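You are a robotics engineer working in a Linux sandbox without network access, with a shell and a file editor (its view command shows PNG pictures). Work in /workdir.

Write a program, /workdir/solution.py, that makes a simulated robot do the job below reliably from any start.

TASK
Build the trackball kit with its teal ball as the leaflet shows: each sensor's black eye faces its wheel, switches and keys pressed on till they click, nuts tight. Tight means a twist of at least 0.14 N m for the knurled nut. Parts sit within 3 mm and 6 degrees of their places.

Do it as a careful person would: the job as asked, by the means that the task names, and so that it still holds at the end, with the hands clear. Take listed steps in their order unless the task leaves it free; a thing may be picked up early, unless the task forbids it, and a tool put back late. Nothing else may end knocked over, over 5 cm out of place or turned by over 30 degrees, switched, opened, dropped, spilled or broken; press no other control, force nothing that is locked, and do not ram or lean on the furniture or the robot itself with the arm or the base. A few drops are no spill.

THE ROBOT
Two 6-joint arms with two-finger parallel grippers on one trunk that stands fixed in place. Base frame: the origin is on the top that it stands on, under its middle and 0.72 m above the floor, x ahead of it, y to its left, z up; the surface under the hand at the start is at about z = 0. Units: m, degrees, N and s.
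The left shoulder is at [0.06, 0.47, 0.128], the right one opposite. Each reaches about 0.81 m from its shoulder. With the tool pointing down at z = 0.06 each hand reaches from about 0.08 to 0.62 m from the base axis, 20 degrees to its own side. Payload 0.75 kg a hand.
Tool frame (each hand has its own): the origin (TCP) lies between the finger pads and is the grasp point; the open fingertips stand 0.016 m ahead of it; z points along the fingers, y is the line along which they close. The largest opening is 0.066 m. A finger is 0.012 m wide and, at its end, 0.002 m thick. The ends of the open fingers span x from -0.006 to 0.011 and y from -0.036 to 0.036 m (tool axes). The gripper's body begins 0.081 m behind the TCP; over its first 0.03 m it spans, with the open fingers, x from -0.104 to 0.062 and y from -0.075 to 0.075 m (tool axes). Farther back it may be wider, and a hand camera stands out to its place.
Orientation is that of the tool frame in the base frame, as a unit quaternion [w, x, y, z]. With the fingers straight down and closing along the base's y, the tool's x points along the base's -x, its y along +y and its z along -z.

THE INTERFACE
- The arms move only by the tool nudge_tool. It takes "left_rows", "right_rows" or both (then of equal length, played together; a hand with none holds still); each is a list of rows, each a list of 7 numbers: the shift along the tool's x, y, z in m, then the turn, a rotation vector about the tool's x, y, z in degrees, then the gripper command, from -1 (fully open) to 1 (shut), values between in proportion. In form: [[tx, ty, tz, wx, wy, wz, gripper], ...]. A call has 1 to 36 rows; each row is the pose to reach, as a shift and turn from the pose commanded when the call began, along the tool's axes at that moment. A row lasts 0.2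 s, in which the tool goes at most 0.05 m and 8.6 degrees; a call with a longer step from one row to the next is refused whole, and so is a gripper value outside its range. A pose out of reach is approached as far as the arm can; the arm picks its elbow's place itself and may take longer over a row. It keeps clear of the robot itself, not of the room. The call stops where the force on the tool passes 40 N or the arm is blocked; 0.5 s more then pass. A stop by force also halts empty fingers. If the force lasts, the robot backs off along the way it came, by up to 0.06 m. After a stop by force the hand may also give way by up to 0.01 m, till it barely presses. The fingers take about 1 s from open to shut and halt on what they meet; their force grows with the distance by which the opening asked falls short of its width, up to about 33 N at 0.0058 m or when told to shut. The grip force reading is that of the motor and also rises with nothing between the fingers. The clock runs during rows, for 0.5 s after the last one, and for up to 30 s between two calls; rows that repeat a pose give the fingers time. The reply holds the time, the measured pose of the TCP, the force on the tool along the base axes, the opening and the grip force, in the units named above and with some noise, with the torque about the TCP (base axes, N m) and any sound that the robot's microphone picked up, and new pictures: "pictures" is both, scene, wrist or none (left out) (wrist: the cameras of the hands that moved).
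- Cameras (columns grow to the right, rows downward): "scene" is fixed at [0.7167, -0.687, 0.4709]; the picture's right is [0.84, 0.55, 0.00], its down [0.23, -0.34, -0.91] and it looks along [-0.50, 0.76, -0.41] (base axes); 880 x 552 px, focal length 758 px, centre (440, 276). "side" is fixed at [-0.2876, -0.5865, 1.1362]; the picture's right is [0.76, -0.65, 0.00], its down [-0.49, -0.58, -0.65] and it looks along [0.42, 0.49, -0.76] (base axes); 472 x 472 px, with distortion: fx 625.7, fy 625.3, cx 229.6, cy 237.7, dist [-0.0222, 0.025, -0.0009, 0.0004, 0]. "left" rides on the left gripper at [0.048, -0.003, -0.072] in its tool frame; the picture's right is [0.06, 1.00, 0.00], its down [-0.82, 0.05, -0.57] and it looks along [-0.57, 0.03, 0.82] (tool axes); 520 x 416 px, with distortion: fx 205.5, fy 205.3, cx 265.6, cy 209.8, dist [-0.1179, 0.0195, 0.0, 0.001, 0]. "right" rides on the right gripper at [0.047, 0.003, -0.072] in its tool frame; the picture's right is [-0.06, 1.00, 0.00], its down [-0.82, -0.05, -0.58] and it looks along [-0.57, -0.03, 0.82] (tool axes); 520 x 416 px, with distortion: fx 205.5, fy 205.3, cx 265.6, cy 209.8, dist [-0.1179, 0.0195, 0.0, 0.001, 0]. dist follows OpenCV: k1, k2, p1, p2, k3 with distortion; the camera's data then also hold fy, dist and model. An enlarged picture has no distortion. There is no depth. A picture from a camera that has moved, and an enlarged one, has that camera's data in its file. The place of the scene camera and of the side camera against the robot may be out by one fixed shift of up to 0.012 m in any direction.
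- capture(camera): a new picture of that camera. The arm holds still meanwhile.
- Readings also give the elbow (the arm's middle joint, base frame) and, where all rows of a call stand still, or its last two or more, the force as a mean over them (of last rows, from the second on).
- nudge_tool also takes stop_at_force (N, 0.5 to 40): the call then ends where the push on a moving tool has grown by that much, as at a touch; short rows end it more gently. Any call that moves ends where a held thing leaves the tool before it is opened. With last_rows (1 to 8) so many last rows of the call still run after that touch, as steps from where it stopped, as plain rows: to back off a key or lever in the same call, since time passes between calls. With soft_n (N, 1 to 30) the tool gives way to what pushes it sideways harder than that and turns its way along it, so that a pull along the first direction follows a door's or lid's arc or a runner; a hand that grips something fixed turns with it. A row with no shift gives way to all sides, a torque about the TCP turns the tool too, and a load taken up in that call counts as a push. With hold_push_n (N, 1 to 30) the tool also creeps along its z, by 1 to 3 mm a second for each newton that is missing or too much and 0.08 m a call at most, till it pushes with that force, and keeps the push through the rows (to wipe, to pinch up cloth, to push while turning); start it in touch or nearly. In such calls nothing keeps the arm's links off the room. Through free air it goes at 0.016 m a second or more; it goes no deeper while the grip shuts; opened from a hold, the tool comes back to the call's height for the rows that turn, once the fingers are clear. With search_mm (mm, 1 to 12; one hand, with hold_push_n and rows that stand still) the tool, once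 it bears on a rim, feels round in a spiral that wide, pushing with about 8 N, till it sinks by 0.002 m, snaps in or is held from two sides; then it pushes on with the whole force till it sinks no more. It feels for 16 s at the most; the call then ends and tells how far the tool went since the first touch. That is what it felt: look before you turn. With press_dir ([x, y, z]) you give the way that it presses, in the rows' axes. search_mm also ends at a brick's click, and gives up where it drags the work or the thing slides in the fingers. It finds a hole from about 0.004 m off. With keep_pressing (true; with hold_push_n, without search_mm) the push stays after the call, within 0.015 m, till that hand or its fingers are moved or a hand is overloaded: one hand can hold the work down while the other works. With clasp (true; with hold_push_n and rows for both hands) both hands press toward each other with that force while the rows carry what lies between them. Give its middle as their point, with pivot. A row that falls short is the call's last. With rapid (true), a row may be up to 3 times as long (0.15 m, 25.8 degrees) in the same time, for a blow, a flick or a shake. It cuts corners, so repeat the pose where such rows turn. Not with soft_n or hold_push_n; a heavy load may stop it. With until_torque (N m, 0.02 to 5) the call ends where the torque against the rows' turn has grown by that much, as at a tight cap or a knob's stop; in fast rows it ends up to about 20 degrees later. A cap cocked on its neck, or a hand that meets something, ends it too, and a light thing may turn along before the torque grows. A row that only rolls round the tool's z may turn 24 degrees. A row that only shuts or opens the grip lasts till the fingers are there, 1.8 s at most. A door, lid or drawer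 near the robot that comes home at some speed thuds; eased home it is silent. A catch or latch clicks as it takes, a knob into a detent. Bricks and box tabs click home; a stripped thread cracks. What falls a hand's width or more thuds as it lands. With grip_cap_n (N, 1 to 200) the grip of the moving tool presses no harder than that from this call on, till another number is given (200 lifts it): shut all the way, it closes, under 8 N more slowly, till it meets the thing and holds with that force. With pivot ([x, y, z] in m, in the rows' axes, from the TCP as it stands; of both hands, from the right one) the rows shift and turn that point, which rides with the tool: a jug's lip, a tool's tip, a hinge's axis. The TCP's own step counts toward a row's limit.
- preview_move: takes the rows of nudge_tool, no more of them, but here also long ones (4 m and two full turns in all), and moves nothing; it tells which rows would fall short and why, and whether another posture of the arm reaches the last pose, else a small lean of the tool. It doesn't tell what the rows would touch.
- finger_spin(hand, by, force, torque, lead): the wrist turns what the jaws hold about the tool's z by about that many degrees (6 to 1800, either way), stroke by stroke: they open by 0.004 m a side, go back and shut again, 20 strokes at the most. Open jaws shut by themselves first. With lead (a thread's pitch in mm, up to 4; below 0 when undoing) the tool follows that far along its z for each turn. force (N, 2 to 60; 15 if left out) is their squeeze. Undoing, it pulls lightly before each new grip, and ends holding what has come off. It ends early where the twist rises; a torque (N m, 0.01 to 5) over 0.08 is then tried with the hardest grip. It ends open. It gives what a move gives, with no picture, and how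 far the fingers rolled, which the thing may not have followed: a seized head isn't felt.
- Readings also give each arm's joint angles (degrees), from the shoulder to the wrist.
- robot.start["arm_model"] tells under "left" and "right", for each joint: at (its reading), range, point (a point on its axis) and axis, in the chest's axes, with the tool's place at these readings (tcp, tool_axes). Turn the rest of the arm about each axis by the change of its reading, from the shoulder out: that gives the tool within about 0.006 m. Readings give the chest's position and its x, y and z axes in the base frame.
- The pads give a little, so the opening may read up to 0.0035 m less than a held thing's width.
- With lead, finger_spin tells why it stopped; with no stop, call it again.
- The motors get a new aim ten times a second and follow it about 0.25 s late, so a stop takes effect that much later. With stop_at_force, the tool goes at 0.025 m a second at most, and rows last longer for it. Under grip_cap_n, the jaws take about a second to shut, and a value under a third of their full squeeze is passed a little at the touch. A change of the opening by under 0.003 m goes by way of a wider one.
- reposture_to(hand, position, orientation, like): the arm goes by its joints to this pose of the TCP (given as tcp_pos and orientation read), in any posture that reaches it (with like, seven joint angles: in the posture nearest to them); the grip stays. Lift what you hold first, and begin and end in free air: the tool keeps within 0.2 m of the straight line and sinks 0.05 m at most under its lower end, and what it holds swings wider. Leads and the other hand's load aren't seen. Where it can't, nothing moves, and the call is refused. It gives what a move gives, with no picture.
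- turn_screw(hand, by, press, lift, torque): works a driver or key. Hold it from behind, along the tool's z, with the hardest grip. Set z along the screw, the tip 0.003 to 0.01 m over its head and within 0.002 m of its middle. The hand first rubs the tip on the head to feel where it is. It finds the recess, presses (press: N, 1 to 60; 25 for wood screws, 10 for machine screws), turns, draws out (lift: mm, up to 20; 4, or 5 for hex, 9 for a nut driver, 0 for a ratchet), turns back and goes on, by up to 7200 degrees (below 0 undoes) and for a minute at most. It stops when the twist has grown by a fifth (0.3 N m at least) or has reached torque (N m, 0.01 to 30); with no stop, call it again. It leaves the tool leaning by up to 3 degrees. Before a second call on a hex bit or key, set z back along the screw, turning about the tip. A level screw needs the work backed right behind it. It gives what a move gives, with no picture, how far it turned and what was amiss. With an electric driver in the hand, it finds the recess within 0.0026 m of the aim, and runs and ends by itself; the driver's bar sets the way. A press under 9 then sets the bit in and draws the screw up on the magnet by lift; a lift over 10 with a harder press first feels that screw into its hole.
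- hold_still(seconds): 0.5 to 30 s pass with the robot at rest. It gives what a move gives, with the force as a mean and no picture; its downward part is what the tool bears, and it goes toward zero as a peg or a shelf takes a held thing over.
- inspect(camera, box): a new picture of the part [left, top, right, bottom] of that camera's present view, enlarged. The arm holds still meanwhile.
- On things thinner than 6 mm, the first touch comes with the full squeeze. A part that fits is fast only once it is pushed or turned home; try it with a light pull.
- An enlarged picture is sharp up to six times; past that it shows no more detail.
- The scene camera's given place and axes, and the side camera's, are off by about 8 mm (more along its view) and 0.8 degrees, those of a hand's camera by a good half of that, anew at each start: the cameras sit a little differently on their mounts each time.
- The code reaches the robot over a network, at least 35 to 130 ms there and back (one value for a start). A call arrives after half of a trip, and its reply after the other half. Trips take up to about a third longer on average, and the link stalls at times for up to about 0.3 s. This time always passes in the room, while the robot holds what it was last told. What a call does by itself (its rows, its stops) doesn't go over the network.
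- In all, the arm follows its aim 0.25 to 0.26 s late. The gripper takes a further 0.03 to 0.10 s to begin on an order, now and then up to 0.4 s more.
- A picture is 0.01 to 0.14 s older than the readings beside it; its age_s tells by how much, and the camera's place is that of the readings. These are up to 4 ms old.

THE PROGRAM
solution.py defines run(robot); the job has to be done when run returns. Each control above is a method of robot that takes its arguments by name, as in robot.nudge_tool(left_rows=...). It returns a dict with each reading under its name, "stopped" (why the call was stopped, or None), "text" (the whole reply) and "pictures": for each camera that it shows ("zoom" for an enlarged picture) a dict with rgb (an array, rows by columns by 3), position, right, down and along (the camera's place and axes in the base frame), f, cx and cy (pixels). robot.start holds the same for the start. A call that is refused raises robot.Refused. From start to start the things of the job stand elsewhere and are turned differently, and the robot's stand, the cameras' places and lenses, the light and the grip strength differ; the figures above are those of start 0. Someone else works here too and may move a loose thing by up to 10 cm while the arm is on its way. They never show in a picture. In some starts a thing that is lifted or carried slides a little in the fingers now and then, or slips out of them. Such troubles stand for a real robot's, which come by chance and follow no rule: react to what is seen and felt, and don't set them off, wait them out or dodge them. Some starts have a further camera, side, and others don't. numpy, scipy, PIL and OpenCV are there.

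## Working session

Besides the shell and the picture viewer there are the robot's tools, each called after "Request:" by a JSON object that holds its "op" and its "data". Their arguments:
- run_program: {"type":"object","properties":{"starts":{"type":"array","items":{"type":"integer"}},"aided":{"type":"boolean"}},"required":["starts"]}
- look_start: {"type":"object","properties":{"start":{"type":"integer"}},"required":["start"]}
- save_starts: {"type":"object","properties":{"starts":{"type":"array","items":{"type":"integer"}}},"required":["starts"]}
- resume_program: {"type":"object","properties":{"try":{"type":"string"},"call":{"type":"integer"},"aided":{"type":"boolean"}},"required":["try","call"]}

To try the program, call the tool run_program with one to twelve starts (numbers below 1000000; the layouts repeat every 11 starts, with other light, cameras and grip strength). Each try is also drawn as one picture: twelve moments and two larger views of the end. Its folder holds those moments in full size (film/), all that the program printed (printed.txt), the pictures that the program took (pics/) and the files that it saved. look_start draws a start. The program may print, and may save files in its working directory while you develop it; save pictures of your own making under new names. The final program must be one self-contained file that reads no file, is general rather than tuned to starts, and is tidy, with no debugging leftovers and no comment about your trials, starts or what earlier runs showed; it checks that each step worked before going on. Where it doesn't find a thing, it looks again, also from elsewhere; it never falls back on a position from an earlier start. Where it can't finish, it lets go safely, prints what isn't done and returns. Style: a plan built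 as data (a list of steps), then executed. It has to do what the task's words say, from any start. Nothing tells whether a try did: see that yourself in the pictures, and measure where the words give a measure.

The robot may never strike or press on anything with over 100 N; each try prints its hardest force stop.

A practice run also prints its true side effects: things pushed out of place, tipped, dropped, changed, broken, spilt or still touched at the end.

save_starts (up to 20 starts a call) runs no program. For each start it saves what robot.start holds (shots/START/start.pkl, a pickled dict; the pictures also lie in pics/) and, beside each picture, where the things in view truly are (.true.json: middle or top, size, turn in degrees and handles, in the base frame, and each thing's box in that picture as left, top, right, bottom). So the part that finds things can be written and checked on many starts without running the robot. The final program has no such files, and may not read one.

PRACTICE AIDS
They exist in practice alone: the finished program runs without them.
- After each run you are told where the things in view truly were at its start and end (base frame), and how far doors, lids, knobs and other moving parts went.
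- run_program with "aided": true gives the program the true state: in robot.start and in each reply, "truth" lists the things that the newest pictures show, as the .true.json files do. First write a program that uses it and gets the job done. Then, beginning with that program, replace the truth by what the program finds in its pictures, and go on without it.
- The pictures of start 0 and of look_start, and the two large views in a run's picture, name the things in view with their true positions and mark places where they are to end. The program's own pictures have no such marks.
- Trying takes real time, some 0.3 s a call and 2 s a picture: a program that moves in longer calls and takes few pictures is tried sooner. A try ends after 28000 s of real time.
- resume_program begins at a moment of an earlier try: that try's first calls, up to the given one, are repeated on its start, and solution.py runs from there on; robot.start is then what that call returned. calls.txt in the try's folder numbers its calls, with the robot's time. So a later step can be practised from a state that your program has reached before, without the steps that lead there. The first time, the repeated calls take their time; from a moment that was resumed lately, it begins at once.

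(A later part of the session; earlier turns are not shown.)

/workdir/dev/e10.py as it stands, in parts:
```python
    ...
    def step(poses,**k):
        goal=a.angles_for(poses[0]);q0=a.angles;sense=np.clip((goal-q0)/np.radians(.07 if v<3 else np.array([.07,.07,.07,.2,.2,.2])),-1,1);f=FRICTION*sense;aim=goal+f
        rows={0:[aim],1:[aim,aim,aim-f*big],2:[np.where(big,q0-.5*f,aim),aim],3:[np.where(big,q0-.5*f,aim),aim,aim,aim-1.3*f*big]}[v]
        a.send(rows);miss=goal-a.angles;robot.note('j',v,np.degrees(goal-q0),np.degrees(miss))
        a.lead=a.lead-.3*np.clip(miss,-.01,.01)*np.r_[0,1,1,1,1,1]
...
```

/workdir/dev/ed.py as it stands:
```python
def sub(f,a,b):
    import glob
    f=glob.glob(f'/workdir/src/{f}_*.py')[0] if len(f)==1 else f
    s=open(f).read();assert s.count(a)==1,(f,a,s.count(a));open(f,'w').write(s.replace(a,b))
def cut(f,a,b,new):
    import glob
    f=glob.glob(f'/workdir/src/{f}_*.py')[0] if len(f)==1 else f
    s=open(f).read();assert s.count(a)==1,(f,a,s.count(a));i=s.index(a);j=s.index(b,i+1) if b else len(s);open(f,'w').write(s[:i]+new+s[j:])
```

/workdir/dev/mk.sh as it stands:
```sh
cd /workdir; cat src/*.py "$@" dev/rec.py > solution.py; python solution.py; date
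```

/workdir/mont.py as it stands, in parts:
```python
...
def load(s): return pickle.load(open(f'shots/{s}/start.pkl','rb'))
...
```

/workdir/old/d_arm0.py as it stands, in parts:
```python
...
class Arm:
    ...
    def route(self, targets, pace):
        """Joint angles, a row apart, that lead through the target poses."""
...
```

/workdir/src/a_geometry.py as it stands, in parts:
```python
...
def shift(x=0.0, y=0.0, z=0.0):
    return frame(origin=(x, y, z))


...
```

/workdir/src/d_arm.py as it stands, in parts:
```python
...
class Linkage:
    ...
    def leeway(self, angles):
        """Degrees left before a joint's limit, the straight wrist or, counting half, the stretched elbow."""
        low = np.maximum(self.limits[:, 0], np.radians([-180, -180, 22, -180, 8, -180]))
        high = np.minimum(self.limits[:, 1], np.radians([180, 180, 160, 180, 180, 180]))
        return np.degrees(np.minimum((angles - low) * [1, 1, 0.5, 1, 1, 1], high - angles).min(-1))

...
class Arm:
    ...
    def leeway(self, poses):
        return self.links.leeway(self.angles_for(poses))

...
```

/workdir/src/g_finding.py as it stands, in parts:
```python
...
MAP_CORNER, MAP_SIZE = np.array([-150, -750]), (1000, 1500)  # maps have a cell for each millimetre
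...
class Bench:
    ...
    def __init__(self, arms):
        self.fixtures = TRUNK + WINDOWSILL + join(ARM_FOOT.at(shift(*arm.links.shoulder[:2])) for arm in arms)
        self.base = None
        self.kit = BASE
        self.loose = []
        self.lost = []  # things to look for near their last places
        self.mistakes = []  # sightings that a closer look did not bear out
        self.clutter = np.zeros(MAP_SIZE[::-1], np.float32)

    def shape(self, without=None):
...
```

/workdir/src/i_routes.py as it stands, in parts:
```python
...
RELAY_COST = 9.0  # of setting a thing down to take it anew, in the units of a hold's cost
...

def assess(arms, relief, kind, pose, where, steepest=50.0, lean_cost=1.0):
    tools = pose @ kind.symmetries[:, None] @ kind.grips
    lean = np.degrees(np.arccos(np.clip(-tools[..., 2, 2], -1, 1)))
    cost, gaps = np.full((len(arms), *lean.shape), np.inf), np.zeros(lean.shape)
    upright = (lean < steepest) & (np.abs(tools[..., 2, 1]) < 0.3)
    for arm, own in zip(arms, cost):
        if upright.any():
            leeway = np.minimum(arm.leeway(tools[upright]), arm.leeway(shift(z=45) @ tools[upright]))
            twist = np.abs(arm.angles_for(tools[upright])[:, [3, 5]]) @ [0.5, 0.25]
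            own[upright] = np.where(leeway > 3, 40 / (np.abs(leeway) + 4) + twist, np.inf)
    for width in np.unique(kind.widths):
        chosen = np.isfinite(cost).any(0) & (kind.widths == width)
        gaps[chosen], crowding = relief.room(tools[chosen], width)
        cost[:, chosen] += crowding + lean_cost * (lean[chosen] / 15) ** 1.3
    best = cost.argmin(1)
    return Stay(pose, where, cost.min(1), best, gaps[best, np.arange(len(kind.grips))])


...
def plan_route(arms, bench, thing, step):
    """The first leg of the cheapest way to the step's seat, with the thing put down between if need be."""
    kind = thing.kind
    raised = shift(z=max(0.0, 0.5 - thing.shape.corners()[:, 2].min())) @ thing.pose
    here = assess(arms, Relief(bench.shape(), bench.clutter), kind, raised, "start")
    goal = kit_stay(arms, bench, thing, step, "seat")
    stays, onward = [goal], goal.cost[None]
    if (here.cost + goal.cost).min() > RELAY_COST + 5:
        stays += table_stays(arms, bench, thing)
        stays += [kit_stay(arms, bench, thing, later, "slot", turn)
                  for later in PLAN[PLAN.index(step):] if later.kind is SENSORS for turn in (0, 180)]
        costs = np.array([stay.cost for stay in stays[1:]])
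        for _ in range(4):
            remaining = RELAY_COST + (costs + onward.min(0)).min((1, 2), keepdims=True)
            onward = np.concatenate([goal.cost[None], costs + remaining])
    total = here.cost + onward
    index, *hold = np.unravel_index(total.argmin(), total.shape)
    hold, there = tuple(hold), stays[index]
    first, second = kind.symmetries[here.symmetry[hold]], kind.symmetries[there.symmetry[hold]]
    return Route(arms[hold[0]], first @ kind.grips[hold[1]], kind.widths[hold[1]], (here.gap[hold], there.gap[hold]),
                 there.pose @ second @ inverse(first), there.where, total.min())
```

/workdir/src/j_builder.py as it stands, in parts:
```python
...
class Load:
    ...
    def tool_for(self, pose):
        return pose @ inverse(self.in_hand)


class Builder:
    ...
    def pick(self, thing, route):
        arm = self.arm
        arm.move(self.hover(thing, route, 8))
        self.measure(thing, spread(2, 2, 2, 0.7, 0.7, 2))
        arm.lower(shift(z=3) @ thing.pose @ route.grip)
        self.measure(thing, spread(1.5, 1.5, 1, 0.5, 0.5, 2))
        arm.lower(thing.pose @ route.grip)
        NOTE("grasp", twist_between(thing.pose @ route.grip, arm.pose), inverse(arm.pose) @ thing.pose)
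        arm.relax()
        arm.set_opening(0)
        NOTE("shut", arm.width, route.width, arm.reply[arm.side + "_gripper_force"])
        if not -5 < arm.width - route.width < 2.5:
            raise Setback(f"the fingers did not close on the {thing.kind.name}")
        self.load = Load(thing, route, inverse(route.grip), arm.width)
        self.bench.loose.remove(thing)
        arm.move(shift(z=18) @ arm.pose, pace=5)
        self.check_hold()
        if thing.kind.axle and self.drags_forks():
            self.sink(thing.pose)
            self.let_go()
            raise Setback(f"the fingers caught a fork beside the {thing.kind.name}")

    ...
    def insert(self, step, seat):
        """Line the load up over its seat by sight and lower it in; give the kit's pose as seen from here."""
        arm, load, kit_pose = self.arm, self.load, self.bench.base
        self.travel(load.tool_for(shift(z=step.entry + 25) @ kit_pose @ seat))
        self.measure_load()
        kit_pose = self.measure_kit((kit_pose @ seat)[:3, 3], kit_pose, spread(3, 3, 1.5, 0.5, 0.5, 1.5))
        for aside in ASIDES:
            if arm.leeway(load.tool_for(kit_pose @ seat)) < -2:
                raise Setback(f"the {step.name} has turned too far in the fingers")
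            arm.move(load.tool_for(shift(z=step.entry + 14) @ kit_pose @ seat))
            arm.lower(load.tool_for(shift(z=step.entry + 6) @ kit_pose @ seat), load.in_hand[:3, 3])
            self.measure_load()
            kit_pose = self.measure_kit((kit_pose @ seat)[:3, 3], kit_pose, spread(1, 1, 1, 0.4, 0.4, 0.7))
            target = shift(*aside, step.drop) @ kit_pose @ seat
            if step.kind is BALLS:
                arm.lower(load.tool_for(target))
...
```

```bash
cd /workdir/dev; python3 - <<'E'
from ed import *
sub('i','''steepest=50.0, lean_cost=1.0):''','''steepest=50.0, lean_cost=1.0, shunned=()):''')
sub('i','''    best = cost.argmin(1)
''','''    for tool in shunned:
        cost += RELAY_COST * (np.abs(tools - tool) < [0.3, 0.3, 0.3, 30]).all((-1, -2))
    best = cost.argmin(1)
''')
sub('i','''kind, raised, "start")''','''kind, raised, "start", shunned=bench.misgrips)''')
sub('g','''        self.clutter = np.zeros(MAP_SIZE[::-1], np.float32)
''','''        self.misgrips = []  # poses of the hand in which a grip has failed
        self.clutter = np.zeros(MAP_SIZE[::-1], np.float32)
''')
sub('j','''        if not -5 < arm.width - route.width < 2.5:
''','''        if not -5 < arm.width - route.width < 2.5:
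            self.bench.misgrips.append(thing.pose @ route.grip)
''')
E
(for s in 1 2 3; do python3 smoke.py $s; done; python3 smoke.py 4 0.06) & python3 rp.py 028_start258 030_start276; wait; sh mk.sh
```

```text
1 686 left 0 ['the sensor is not where it was seen', 'the sensor is not where it was seen', 'the fingers caught a fork beside the', 'the idler is not where it was seen', 'the idler is not where it was seen', 'the red switch has not clicked home', 'the ball has turned too far in the f', '']
2 720 left 0 ['the slotted roller is not where it w', 'the idler is not where it was seen', 'the idler is not where it was seen', 'the fingers caught a fork beside the', 'the red switch has not clicked home', 'the yellow switch has not clicked ho', 'the base is not where it was seen', 'the yellow key has not clicked home', '']
3 820 left 0 ['the sensor is not where it was seen', 'the sensor is not where it was seen', 'the fingers caught a fork beside the', 'the fingers caught a fork beside the', 'the fingers caught a fork beside the', 'the red switch has not clicked home', 'the red switch is not where it was s', 'the red switch has not clicked home', 'the red switch has not clicked home', 'the yellow switch has not clicked ho', 'the yellow key has not clicked home', 'the base is not where it was seen', '']
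4 983 left 0 ['the base is not where it was seen', 'the sensor is not where it was seen', 'the sensor is not where it was seen', 'the sensor is not where it was seen', 'the fingers caught a fork beside the', 'the base is not where it was seen', 'the idler is not where it was seen', 'the base is not where it was seen', 'the base is not where it was seen', 'the fingers caught a fork beside the', 'the switch board is not where it was', 'the red switch has not clicked home', 'the red switch has not clicked home', 'the base is not where it was seen']
028_start258 calls 1170 of 1170 steps left 0 loose 1
030_start276 calls 1376 of 1376 steps left 0 loose 1
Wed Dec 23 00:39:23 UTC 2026
```

```bash
cd /workdir/dev; python3 - <<'E'
from ed import *
sub('j','''arm.leeway(load.tool_for(kit_pose @ seat)) < -2''','''arm.leeway(load.tool_for(shift(z=step.drop) @ kit_pose @ seat)) < -2''')
E
python3 smoke.py 1 & python3 smoke.py 5; wait; sh mk.sh
```

```text
1 686 left 0 ['the sensor is not where it was seen', 'the sensor is not where it was seen', 'the fingers caught a fork beside the', 'the idler is not where it was seen', 'the idler is not where it was seen', 'the red switch has not clicked home', 'the ball has turned too far in the f', '']
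5 698 left 0 ['the base is not where it was seen', 'the slotted roller is not where it w', 'the fingers caught a fork beside the', 'the red switch has not clicked home', 'the red key slipped out of the finge', 'the second nut has turned too far in', 'the base is not where it was seen', '']
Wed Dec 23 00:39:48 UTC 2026
```

Request:
{"op": "run_program", "data": {"starts": [286,287,288,289,290,291,292,293,294,295,296]}}

```text
start 286: the program ran to its end; ended at 1439 s after 1128 calls; force stops 0; side effects: none; picture: runs/034_start286/film.png
truly, at the start (base frame, m): trackball base middle [0.285, 0.037, 0.036], turned -89.0 degrees; slotted roller middle [0.225, 0.332, 0.032], turned -93.0 degrees; slotted roller middle [0.265, 0.33, 0.032], turned -93.0 degrees; idler roller middle [0.305, 0.336, 0.032], turned -93.0 degrees; wheel sensor middle [0.267, -0.078, 0.015], turned -75.0 degrees; wheel sensor middle [0.157, 0.335, 0.015], turned 139.0 degrees; top plate middle [0.398, 0.288, 0.008], turned -90.0 degrees; thumb wheel ring middle [0.489, 0.485, 0.005], turned 52.0 degrees; resin ball middle [0.352, -0.102, 0.026], turned -174.0 degrees; switch board middle [0.353, -0.278, 0.007], turned -15.0 degrees; wrist rest middle [0.075, -0.152, 0.012], turned 176.0 degrees; knurled nut middle [0.147, 0.266, 0.008], turned -159.0 degrees; knurled nut middle [0.481, 0.348, 0.008], turned -83.0 degrees; key switch middle [0.244, -0.217, 0.011], turned -164.0 degrees; key switch middle [0.288, 0.147, 0.011], turned 128.0 degrees; key cap middle [0.344, 0.186, 0.008], turned -106.0 degrees
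truly, at the end (base frame, m): trackball base middle [0.284, 0.039, 0.036], turned -89.0 degrees; slotted roller middle [0.321, 0.064, 0.035], turned -179.0 degrees; slotted roller middle [0.356, 0.031, 0.035], turned -89.0 degrees; idler roller middle [0.313, 0.023, 0.035], turned -44.0 degrees; wheel sensor middle [0.356, -0.002, 0.031], turned -89.0 degrees; wheel sensor middle [0.288, 0.063, 0.031], turned -179.0 degrees; top plate middle [0.331, 0.04, 0.056], turned -89.0 degrees; thumb wheel ring middle [0.331, 0.04, 0.062], turned -36.0 degrees; resin ball middle [0.331, 0.04, 0.056], turned -165.0 degrees; switch board middle [0.255, 0.038, 0.028], turned -89.0 degrees; wrist rest middle [0.21, 0.037, 0.028], turned 92.0 degrees; knurled nut middle [0.332, -0.017, 0.065], turned 39.0 degrees; knurled nut middle [0.329, 0.097, 0.065], turned -171.0 degrees; key switch middle [0.254, 0.066, 0.034], turned 91.0 degrees; key switch middle [0.255, 0.01, 0.034], turned 91.0 degrees; key cap middle [0.254, 0.066, 0.046], turned -179.0 degrees
setback: the nut slipped out of the fingers
the trackball is built

start 287: the program ran to its end; ended at 1986 s after 1360 calls; force stops 0; side effects: none; picture: runs/034_start287/film.png
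truly, at the start (base frame, m): trackball base middle [0.305, 0.0, 0.036], turned -90.0 degrees; slotted roller middle [0.237, 0.209, 0.032], turned -90.0 degrees; slotted roller middle [0.277, 0.209, 0.032], turned -90.0 degrees; idler roller middle [0.317, 0.218, 0.032], turned -90.0 degrees; wheel sensor middle [0.485, 0.217, 0.015], turned 40.0 degrees; wheel sensor middle [0.304, -0.205, 0.015], turned -85.0 degrees; top plate middle [0.495, 0.228, 0.008], turned 165.0 degrees; thumb wheel ring middle [0.438, 0.382, 0.005], turned 137.0 degrees; resin ball middle [0.406, -0.171, 0.033], turned -77.0 degrees; switch board middle [0.058, -0.144, 0.007], turned 117.0 degrees; wrist rest middle [0.4, -0.361, 0.012], turned 120.0 degrees; knurled nut middle [0.093, -0.034, 0.008], turned -136.0 degrees; knurled nut middle [0.129, 0.234, 0.008], turned 99.0 degrees; key switch middle [0.368, 0.16, 0.011], turned 178.0 degrees; key switch middle [0.281, -0.135, 0.011], turned -155.0 degrees; key cap middle [0.146, 0.007, 0.008], turned -122.0 degrees
truly, at the end (base frame, m): trackball base middle [0.304, -0.002, 0.036], turned -92.0 degrees; slotted roller middle [0.343, 0.021, 0.035], turned 178.0 degrees; slotted roller middle [0.375, -0.013, 0.035], turned -92.0 degrees; idler roller middle [0.332, -0.02, 0.035], turned -47.0 degrees; wheel sensor middle [0.309, 0.022, 0.031], turned 178.0 degrees; top plate middle [0.35, -0.004, 0.056], turned 88.0 degrees; thumb wheel ring middle [0.35, -0.003, 0.062], turned 171.0 degrees; resin ball middle [0.351, -0.004, 0.056], turned -51.0 degrees; switch board middle [0.274, -0.002, 0.028], turned -92.0 degrees; wrist rest middle [0.229, 0.0, 0.028], turned -92.0 degrees; knurled nut middle [0.352, 0.053, 0.065],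 turned 177.0 degrees; knurled nut middle [0.349, -0.061, 0.065], turned 6.0 degrees; key switch middle [0.275, 0.026, 0.034], turned 88.0 degrees; key switch middle [0.273, -0.03, 0.034], turned -91.0 degrees; key cap middle [0.275, 0.026, 0.046], turned 178.0 degrees; key cap middle [0.273, -0.03, 0.046], turned 88.0 degrees
setback: the red key is not where it was seen
the trackball is built

start 288: the program ran to its end; ended at 1546 s after 1204 calls; force stops 0; side effects: none; picture: runs/034_start288/film.png
truly, at the start (base frame, m): trackball base middle [0.295, -0.009, 0.036], turned -93.0 degrees; slotted roller middle [0.237, 0.235, 0.032], turned -83.0 degrees; slotted roller middle [0.276, 0.24, 0.032], turned -83.0 degrees; idler roller middle [0.315, 0.255, 0.032], turned -83.0 degrees; wheel sensor middle [0.32, 0.342, 0.015], turned 125.0 degrees; wheel sensor middle [0.182, 0.286, 0.015], turned 93.0 degrees; top plate middle [0.417, 0.164, 0.008], turned -86.0 degrees; thumb wheel ring middle [0.417, 0.353, 0.005], turned 33.0 degrees; resin ball middle [0.268, -0.189, 0.026], turned -94.0 degrees; switch board middle [0.126, -0.032, 0.007], turned -60.0 degrees; wrist rest middle [0.348, -0.181, 0.012], turned -83.0 degrees; knurled nut middle [0.124, 0.14, 0.008], turned 26.0 degrees; knurled nut middle [0.113, 0.085, 0.008], turned -105.0 degrees; key switch middle [0.241, -0.123, 0.011], turned 108.0 degrees; key switch middle [0.316, -0.295, 0.011], turned 102.0 degrees; key cap middle [0.493, -0.267, 0.008], turned 46.0 degrees
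truly, at the end (base frame, m): trackball base middle [0.293, -0.01, 0.036], turned -93.0 degrees; slotted roller middle [0.332, 0.012, 0.035], turned 177.0 degrees; slotted roller middle [0.363, -0.024, 0.035], turned -93.0 degrees; idler roller middle [0.321, -0.029, 0.035], turned -48.0 degrees; wheel sensor middle [0.361, -0.057, 0.031], turned -93.0 degrees; wheel sensor middle [0.298, 0.014, 0.031], turned 176.0 degrees; top plate middle [0.339, -0.013, 0.056], turned -93.0 degrees; thumb wheel ring middle [0.339, -0.013, 0.062], turned -86.0 degrees; resin ball middle [0.339, -0.013, 0.056], turned -85.0 degrees; switch board middle [0.264, -0.008, 0.028], turned -94.0 degrees; wrist rest middle [0.218, -0.005, 0.028], turned -94.0 degrees; knurled nut middle [0.336, -0.07, 0.065], turned -26.0 degrees; knurled nut middle [0.343, 0.044, 0.065], turned -138.0 degrees; key switch middle [0.266, 0.02, 0.034], turned 87.0 degrees; key switch middle [0.262, -0.036, 0.034], turned 177.0 degrees; key cap middle [0.266, 0.02, 0.046], turned 87.0 degrees
the trackball is built

start 289: the program ran to its end; ended at 1531 s after 1097 calls; force stops 0; side effects: none; picture: runs/034_start289/film.png
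truly, at the start (base frame, m): trackball base middle [0.283, -0.001, 0.036], turned -91.0 degrees; slotted roller middle [0.179, 0.233, 0.032], turned -81.0 degrees; slotted roller middle [0.218, 0.239, 0.032], turned -81.0 degrees; idler roller middle [0.256, 0.255, 0.032], turned -81.0 degrees; wheel sensor middle [0.295, -0.173, 0.015], turned 130.0 degrees; wheel sensor middle [0.374, 0.123, 0.025], turned 170.0 degrees; top plate middle [0.362, 0.18, 0.008], turned -90.0 degrees; thumb wheel ring middle [0.503, 0.271, 0.005], turned -142.0 degrees; resin ball middle [0.201, -0.17, 0.026], turned 60.0 degrees; switch board middle [0.046, -0.113, 0.007], turned 165.0 degrees; wrist rest middle [0.079, -0.258, 0.012], turned 154.0 degrees; knurled nut middle [0.396, 0.286, 0.008], turned 68.0 degrees; knurled nut middle [0.109, 0.103, 0.008], turned 0.0 degrees; key switch middle [0.407, 0.079, 0.011], turned -24.0 degrees; key switch middle [0.292, -0.119, 0.011], turned -35.0 degrees; key cap middle [0.39, -0.249, 0.008], turned 21.0 degrees
truly, at the end (base frame, m): trackball base middle [0.281, 0.0, 0.036], turned -91.0 degrees; slotted roller middle [0.319, 0.024, 0.035], turned 180.0 degrees; slotted roller middle [0.352, -0.01, 0.035], turned -91.0 degrees; idler roller middle [0.31, -0.018, 0.035], turned -46.0 degrees; wheel sensor middle [0.352, -0.043, 0.031], turned -91.0 degrees; wheel sensor middle [0.286, 0.024, 0.031], turned 179.0 degrees; top plate middle [0.328, 0.0, 0.056], turned -91.0 degrees; thumb wheel ring middle [0.328, -0.001, 0.062], turned 142.0 degrees; resin ball middle [0.328, -0.001, 0.056], turned 52.0 degrees; switch board middle [0.252, 0.0, 0.028], turned -91.0 degrees; wrist rest middle [0.206, 0.0, 0.028], turned 89.0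 degrees; knurled nut middle [0.328, 0.056, 0.065], turned -44.0 degrees; knurled nut middle [0.327, -0.058, 0.065], turned -62.0 degrees; key switch middle [0.252, 0.028, 0.034], turned -91.0 degrees; key switch middle [0.252, -0.028, 0.034], turned -1.0 degrees; key cap middle [0.252, 0.028, 0.046], turned -91.0 degrees
the trackball is built

start 290: the program ran to its end; ended at 1547 s after 1207 calls; force stops 0; side effects: none; picture: runs/034_start290/film.png
truly, at the start (base frame, m): trackball base middle [0.311, 0.08, 0.036], turned -90.0 degrees; slotted roller middle [0.234, 0.286, 0.032], turned -93.0 degrees; slotted roller middle [0.274, 0.284, 0.032], turned -93.0 degrees; idler roller middle [0.314, 0.292, 0.032], turned -93.0 degrees; wheel sensor middle [0.217, -0.032, 0.015], turned -172.0 degrees; wheel sensor middle [0.42, 0.368, 0.025], turned -24.0 degrees; top plate middle [0.44, 0.297, 0.008], turned -95.0 degrees; thumb wheel ring middle [0.288, 0.383, 0.005], turned 177.0 degrees; resin ball middle [0.332, -0.103, 0.026], turned 12.0 degrees; switch board middle [0.118, 0.122, 0.007], turned 88.0 degrees; wrist rest middle [0.408, -0.241, 0.012], turned -177.0 degrees; knurled nut middle [0.164, 0.21, 0.008], turned 144.0 degrees; knurled nut middle [0.609, 0.363, 0.008], turned 25.0 degrees; key switch middle [0.338, -0.042, 0.011], turned 12.0 degrees; key switch middle [0.439, 0.052, 0.011], turned 165.0 degrees; key cap middle [0.31, -0.17, 0.008], turned 155.0 degrees
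truly, at the end (base frame, m): trackball base middle [0.307, 0.085, 0.036], turned -87.0 degrees; slotted roller middle [0.343, 0.111, 0.035], turned -177.0 degrees; slotted roller middle [0.379, 0.08, 0.035], turned -87.0 degrees; idler roller middle [0.337, 0.069, 0.035], turned -42.0 degrees; wheel sensor middle [0.31, 0.11, 0.031], turned -177.0 degrees; wheel sensor middle [0.38, 0.046, 0.031], turned -87.0 degrees; top plate middle [0.354, 0.087, 0.056], turned -87.0 degrees; thumb wheel ring middle [0.354, 0.088, 0.062], turned -169.0 degrees; resin ball middle [0.354, 0.087, 0.056], turned 16.0 degrees; switch board middle [0.278, 0.084, 0.028], turned -87.0 degrees; wrist rest middle [0.233, 0.081, 0.028], turned 92.0 degrees; knurled nut middle [0.351, 0.144, 0.065], turned 143.0 degrees; knurled nut middle [0.356, 0.03, 0.065], turned 16.0 degrees; key switch middle [0.276, 0.111, 0.034], turned -177.0 degrees; key switch middle [0.279, 0.056, 0.034], turned 93.0 degrees; key cap middle [0.276, 0.111, 0.046], turned -88.0 degrees
setback: the red key is not where it was seen
the trackball is built

start 291: the program ran to its end; ended at 1531 s after 1165 calls; force stops 0; side effects: none; picture: runs/034_start291/film.png
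truly, at the start (base frame, m): trackball base middle [0.295, -0.015, 0.036], turned -90.0 degrees; slotted roller middle [0.244, 0.247, 0.032], turned -91.0 degrees; slotted roller middle [0.284, 0.246, 0.032], turned -91.0 degrees; idler roller middle [0.325, 0.255, 0.032], turned -91.0 degrees; wheel sensor middle [0.13, 0.267, 0.015], turned 73.0 degrees; wheel sensor middle [0.431, 0.013, 0.015], turned 171.0 degrees; top plate middle [0.473, 0.246, 0.008], turned -130.0 degrees; thumb wheel ring middle [0.284, 0.441, 0.005], turned 168.0 degrees; resin ball middle [0.1, -0.144, 0.026], turned -162.0 degrees; switch board middle [0.153, -0.219, 0.007], turned 7.0 degrees; wrist rest middle [0.404, -0.352, 0.012], turned 24.0 degrees; knurled nut middle [0.161, 0.26, 0.008], turned 34.0 degrees; knurled nut middle [0.231, 0.333, 0.008], turned -134.0 degrees; key switch middle [0.452, -0.069, 0.011], turned 55.0 degrees; key switch middle [0.248, 0.106, 0.011], turned 139.0 degrees; key cap middle [0.118, 0.102, 0.008], turned 105.0 degrees
truly, at the end (base frame, m): trackball base middle [0.291, -0.013, 0.036], turned -90.0 degrees; slotted roller middle [0.328, 0.012, 0.035], turned -180.0 degrees; slotted roller middle [0.362, -0.022, 0.035], turned -90.0 degrees; idler roller middle [0.32, -0.031, 0.035], turned 135.0 degrees; wheel sensor middle [0.362, -0.055, 0.031], turned -90.0 degrees; wheel sensor middle [0.296, 0.011, 0.031], turned -179.0 degrees; top plate middle [0.338, -0.014, 0.056], turned -90.0 degrees; thumb wheel ring middle [0.338, -0.013, 0.062], turned -7.0 degrees; resin ball middle [0.338, -0.013, 0.056], turned 173.0 degrees; switch board middle [0.262, -0.013, 0.028], turned -90.0 degrees; wrist rest middle [0.216, -0.014, 0.028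], turned 90.0 degrees; knurled nut middle [0.337, 0.044, 0.065], turned 32.0 degrees; knurled nut middle [0.338, -0.07, 0.065], turned 91.0 degrees; key switch middle [0.262, 0.015, 0.034], turned -179.0 degrees; key switch middle [0.262, -0.041, 0.034], turned 90.0 degrees; key cap middle [0.262, 0.015, 0.046], turned 90.0 degrees
the trackball is built

start 292: the program ran to its end; ended at 1635 s after 1311 calls; force stops 0; side effects: none; picture: runs/034_start292/film.png
truly, at the start (base frame, m): trackball base middle [0.305, -0.035, 0.036], turned 1.0 degrees; slotted roller middle [0.246, 0.231, 0.032], turned -78.0 degrees; slotted roller middle [0.285, 0.239, 0.032], turned -78.0 degrees; idler roller middle [0.322, 0.257, 0.032], turned -78.0 degrees; wheel sensor middle [0.412, 0.353, 0.015], turned 27.0 degrees; wheel sensor middle [0.138, 0.087, 0.015], turned -47.0 degrees; top plate middle [0.101, 0.263, 0.008], turned -107.0 degrees; thumb wheel ring middle [0.368, 0.445, 0.005], turned 13.0 degrees; resin ball middle [0.293, -0.249, 0.026], turned 14.0 degrees; switch board middle [0.136, -0.22, 0.007], turned -19.0 degrees; wrist rest middle [0.425, -0.296, 0.012], turned 123.0 degrees; knurled nut middle [0.469, 0.192, 0.008], turned 115.0 degrees; knurled nut middle [0.214, 0.351, 0.008], turned -178.0 degrees; key switch middle [0.058, -0.049, 0.011], turned -59.0 degrees; key switch middle [0.344, -0.192, 0.011], turned -74.0 degrees; key cap middle [0.412, 0.196, 0.008], turned -133.0 degrees
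truly, at the end (base frame, m): trackball base middle [0.304, -0.033, 0.036], turned 1.0 degrees; slotted roller middle [0.279, 0.003, 0.035], turned -88.0 degrees; slotted roller middle [0.311, 0.039, 0.035], turned 2.0 degrees; idler roller middle [0.321, -0.003, 0.035], turned -133.0 degrees; wheel sensor middle [0.345, 0.039, 0.031], turned 2.0 degrees; wheel sensor middle [0.28, -0.029, 0.031], turned -88.0 degrees; top plate middle [0.303, 0.013, 0.056], turned 1.0 degrees; thumb wheel ring middle [0.303, 0.014, 0.062], turned -5.0 degrees; resin ball middle [0.303, 0.014, 0.056], turned 30.0 degrees; switch board middle [0.305, -0.062, 0.028], turned 1.0 degrees; wrist rest middle [0.306, -0.107, 0.028], turned 1.0 degrees; knurled nut middle [0.246, 0.012, 0.065], turned -4.0 degrees; knurled nut middle [0.36, 0.015, 0.065], turned 125.0 degrees; key switch middle [0.277, -0.062, 0.034], turned 92.0 degrees; key switch middle [0.333, -0.061, 0.034], turned 2.0 degrees; key cap middle [0.277, -0.062, 0.046], turned -179.0 degrees
setback: the yellow key is not where it was seen
the trackball is built

start 293: the program ran to its end; ended at 1553 s after 1125 calls; force stops 0; side effects: none; picture: runs/034_start293/film.png
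truly, at the start (base frame, m): trackball base middle [0.331, 0.007, 0.036], turned -88.0 degrees; slotted roller middle [0.171, 0.223, 0.032], turned -54.0 degrees; slotted roller middle [0.203, 0.246, 0.032], turned -54.0 degrees; idler roller middle [0.23, 0.278, 0.032], turned -54.0 degrees; wheel sensor middle [0.255, -0.111, 0.015], turned 117.0 degrees; wheel sensor middle [0.404, 0.153, 0.025], turned 115.0 degrees; top plate middle [0.428, 0.209, 0.008], turned -89.0 degrees; thumb wheel ring middle [0.293, 0.427, 0.005], turned 28.0 degrees; resin ball middle [0.333, -0.139, 0.026], turned 134.0 degrees; switch board middle [0.126, -0.101, 0.007], turned -90.0 degrees; wrist rest middle [0.149, -0.242, 0.012], turned -62.0 degrees; knurled nut middle [0.191, -0.088, 0.008], turned -54.0 degrees; knurled nut middle [0.173, 0.371, 0.008], turned -156.0 degrees; key switch middle [0.179, 0.006, 0.011], turned 28.0 degrees; key switch middle [0.304, -0.222, 0.011], turned 93.0 degrees; key cap middle [0.437, -0.24, 0.008], turned 74.0 degrees
truly, at the end (base frame, m): trackball base middle [0.33, 0.007, 0.036], turned -88.0 degrees; slotted roller middle [0.402, 0.0, 0.035], turned -88.0 degrees; slotted roller middle [0.367, 0.033, 0.035], turned -178.0 degrees; idler roller middle [0.361, -0.01, 0.035], turned -43.0 degrees; wheel sensor middle [0.403, -0.033, 0.031], turned -88.0 degrees; wheel sensor middle [0.334, 0.031, 0.031], turned -178.0 degrees; top plate middle [0.377, 0.009, 0.056], turned -88.0 degrees; thumb wheel ring middle [0.377, 0.008, 0.062], turned -140.0 degrees; resin ball middle [0.377, 0.008, 0.056], turned 143.0 degrees; switch board middle [0.3, 0.006, 0.028], turned -88.0 degrees; wrist rest middle [0.255, 0.004, 0.028], turned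 92.0 degrees; knurled nut middle [0.375, 0.065, 0.065], turned -67.0 degrees; knurled nut middle [0.379, -0.048, 0.065], turned 177.0 degrees; key switch middle [0.299, 0.034, 0.034], turned 2.0 degrees; key switch middle [0.301, -0.022, 0.034], turned -177.0 degrees; key cap middle [0.299, 0.034, 0.046], turned -178.0 degrees
the trackball is built

start 294: the program ran to its end; ended at 1515 s after 1168 calls; force stops 0; side effects: none; picture: runs/034_start294/film.png
truly, at the start (base frame, m): trackball base middle [0.305, -0.02, 0.036], turned -87.0 degrees; slotted roller middle [0.209, 0.185, 0.032], turned -76.0 degrees; slotted roller middle [0.248, 0.194, 0.032], turned -76.0 degrees; idler roller middle [0.285, 0.213, 0.032], turned -76.0 degrees; wheel sensor middle [0.436, 0.062, 0.015], turned 124.0 degrees; wheel sensor middle [0.393, 0.323, 0.015], turned -138.0 degrees; top plate middle [0.447, 0.214, 0.008], turned -107.0 degrees; thumb wheel ring middle [0.367, 0.394, 0.005], turned 23.0 degrees; resin ball middle [0.428, -0.17, 0.033], turned -85.0 degrees; switch board middle [0.147, -0.085, 0.007], turned 78.0 degrees; wrist rest middle [0.135, -0.218, 0.012], turned 156.0 degrees; knurled nut middle [0.083, 0.139, 0.008], turned 29.0 degrees; knurled nut middle [0.142, 0.153, 0.008], turned -144.0 degrees; key switch middle [0.406, -0.24, 0.011], turned 127.0 degrees; key switch middle [0.475, -0.052, 0.011], turned -141.0 degrees; key cap middle [0.465, -0.313, 0.008], turned -52.0 degrees
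truly, at the end (base frame, m): trackball base middle [0.301, -0.023, 0.036], turned -89.0 degrees; slotted roller middle [0.338, 0.002, 0.035], turned -180.0 degrees; slotted roller middle [0.372, -0.032, 0.035], turned -89.0 degrees; idler roller middle [0.33, -0.04, 0.035], turned 135.0 degrees; wheel sensor middle [0.305, 0.001, 0.031], turned -179.0 degrees; wheel sensor middle [0.373, -0.065, 0.031], turned -89.0 degrees; top plate middle [0.348, -0.023, 0.056], turned -89.0 degrees; thumb wheel ring middle [0.348, -0.023, 0.062], turned 53.0 degrees; resin ball middle [0.347, -0.023, 0.056], turned -59.0 degrees; switch board middle [0.272, -0.023, 0.028], turned -90.0 degrees; wrist rest middle [0.226, -0.024, 0.028], turned 91.0 degrees; knurled nut middle [0.347, 0.034, 0.065], turned 25.0 degrees; knurled nut middle [0.348, -0.08, 0.065], turned -177.0 degrees; key switch middle [0.271, 0.005, 0.034], turned -179.0 degrees; key switch middle [0.272, -0.051, 0.034], turned -179.0 degrees; key cap middle [0.271, 0.005, 0.046], turned -178.0 degrees
the trackball is built

start 295: the program ran to its end; ended at 1615 s after 1267 calls; force stops 0; side effects: none; picture: runs/034_start295/film.png
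truly, at the start (base frame, m): trackball base middle [0.355, 0.078, 0.036], turned 176.0 degrees; slotted roller middle [0.217, 0.301, 0.032], turned -90.0 degrees; slotted roller middle [0.257, 0.301, 0.032], turned -90.0 degrees; idler roller middle [0.297, 0.31, 0.032], turned -90.0 degrees; wheel sensor middle [0.178, 0.309, 0.015], turned 102.0 degrees; wheel sensor middle [0.489, 0.365, 0.015], turned 36.0 degrees; top plate middle [0.389, 0.294, 0.008], turned -84.0 degrees; thumb wheel ring middle [0.499, 0.476, 0.005], turned 44.0 degrees; resin ball middle [0.427, -0.137, 0.026], turned 145.0 degrees; switch board middle [0.181, -0.089, 0.007], turned 85.0 degrees; wrist rest middle [0.32, -0.196, 0.012], turned 91.0 degrees; knurled nut middle [0.118, 0.351, 0.008], turned -81.0 degrees; knurled nut middle [0.309, 0.505, 0.008], turned 101.0 degrees; key switch middle [0.139, -0.006, 0.011], turned 129.0 degrees; key switch middle [0.164, 0.146, 0.011], turned 115.0 degrees; key cap middle [0.232, 0.155, 0.008], turned 146.0 degrees
truly, at the end (base frame, m): trackball base middle [0.353, 0.08, 0.036], turned 173.0 degrees; slotted roller middle [0.373, 0.041, 0.035], turned 84.0 degrees; slotted roller middle [0.335, 0.011, 0.035], turned 173.0 degrees; idler roller middle [0.333, 0.054, 0.035], turned -142.0 degrees; wheel sensor middle [0.377, 0.073, 0.031], turned 83.0 degrees; wheel sensor middle [0.303, 0.015, 0.031], turned 173.0 degrees; top plate middle [0.348, 0.034, 0.056], turned -7.0 degrees; thumb wheel ring middle [0.348, 0.034, 0.062], turned 30.0 degrees; resin ball middle [0.348, 0.034, 0.056], turned 165.0 degrees; switch board middle [0.357, 0.109, 0.028], turned 173.0 degrees; wrist rest middle [0.362, 0.155, 0.028], turned -7.0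 degrees; knurled nut middle [0.291, 0.041, 0.065], turned -25.0 degrees; knurled nut middle [0.404, 0.027, 0.065], turned -26.0 degrees; key switch middle [0.385, 0.106, 0.034], turned 174.0 degrees; key switch middle [0.329, 0.113, 0.034], turned 83.0 degrees; key cap middle [0.385, 0.106, 0.046], turned 174.0 degrees
the trackball is built

start 296: the program ran to its end; ended at 1599 s after 1162 calls; force stops 0; side effects: none; picture: runs/034_start296/film.png
truly, at the start (base frame, m): trackball base middle [0.311, -0.02, 0.036], turned -90.0 degrees; slotted roller middle [0.192, 0.203, 0.032], turned -87.0 degrees; slotted roller middle [0.232, 0.204, 0.032], turned -87.0 degrees; idler roller middle [0.272, 0.216, 0.032], turned -87.0 degrees; wheel sensor middle [0.326, 0.271, 0.015], turned 20.0 degrees; wheel sensor middle [0.224, 0.371, 0.015], turned 164.0 degrees; top plate middle [0.424, 0.155, 0.008], turned -86.0 degrees; thumb wheel ring middle [0.488, 0.318, 0.005], turned -4.0 degrees; resin ball middle [0.282, -0.154, 0.026], turned -158.0 degrees; switch board middle [0.225, -0.296, 0.007], turned -155.0 degrees; wrist rest middle [0.055, -0.206, 0.012], turned 38.0 degrees; knurled nut middle [0.324, 0.329, 0.008], turned 92.0 degrees; knurled nut middle [0.074, -0.001, 0.008], turned -120.0 degrees; key switch middle [0.176, 0.044, 0.011], turned -90.0 degrees; key switch middle [0.323, 0.093, 0.011], turned 81.0 degrees; key cap middle [0.345, -0.19, 0.008], turned -7.0 degrees
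truly, at the end (base frame, m): trackball base middle [0.306, -0.018, 0.036], turned -88.0 degrees; slotted roller middle [0.343, 0.008, 0.035], turned -178.0 degrees; slotted roller middle [0.377, -0.026, 0.035], turned -88.0 degrees; idler roller middle [0.336, -0.034, 0.035], turned 136.0 degrees; wheel sensor middle [0.378, -0.058, 0.031], turned -88.0 degrees; wheel sensor middle [0.31, 0.007, 0.031], turned -179.0 degrees; top plate middle [0.353, -0.016, 0.056], turned -89.0 degrees; thumb wheel ring middle [0.353, -0.016, 0.062], turned -111.0 degrees; resin ball middle [0.352, -0.017, 0.056], turned -166.0 degrees; switch board middle [0.277, -0.018, 0.028], turned -88.0 degrees; wrist rest middle [0.231, -0.019, 0.028], turned -88.0 degrees; knurled nut middle [0.351, 0.04, 0.065], turned 60.0 degrees; knurled nut middle [0.354, -0.074, 0.065], turned -116.0 degrees; key switch middle [0.276, 0.01, 0.034], turned -88.0 degrees; key switch middle [0.278, -0.046, 0.034], turned 92.0 degrees; key cap middle [0.276, 0.01, 0.046], turned 2.0 degrees
setback: the top plate is not where it was seen
the trackball is built
```

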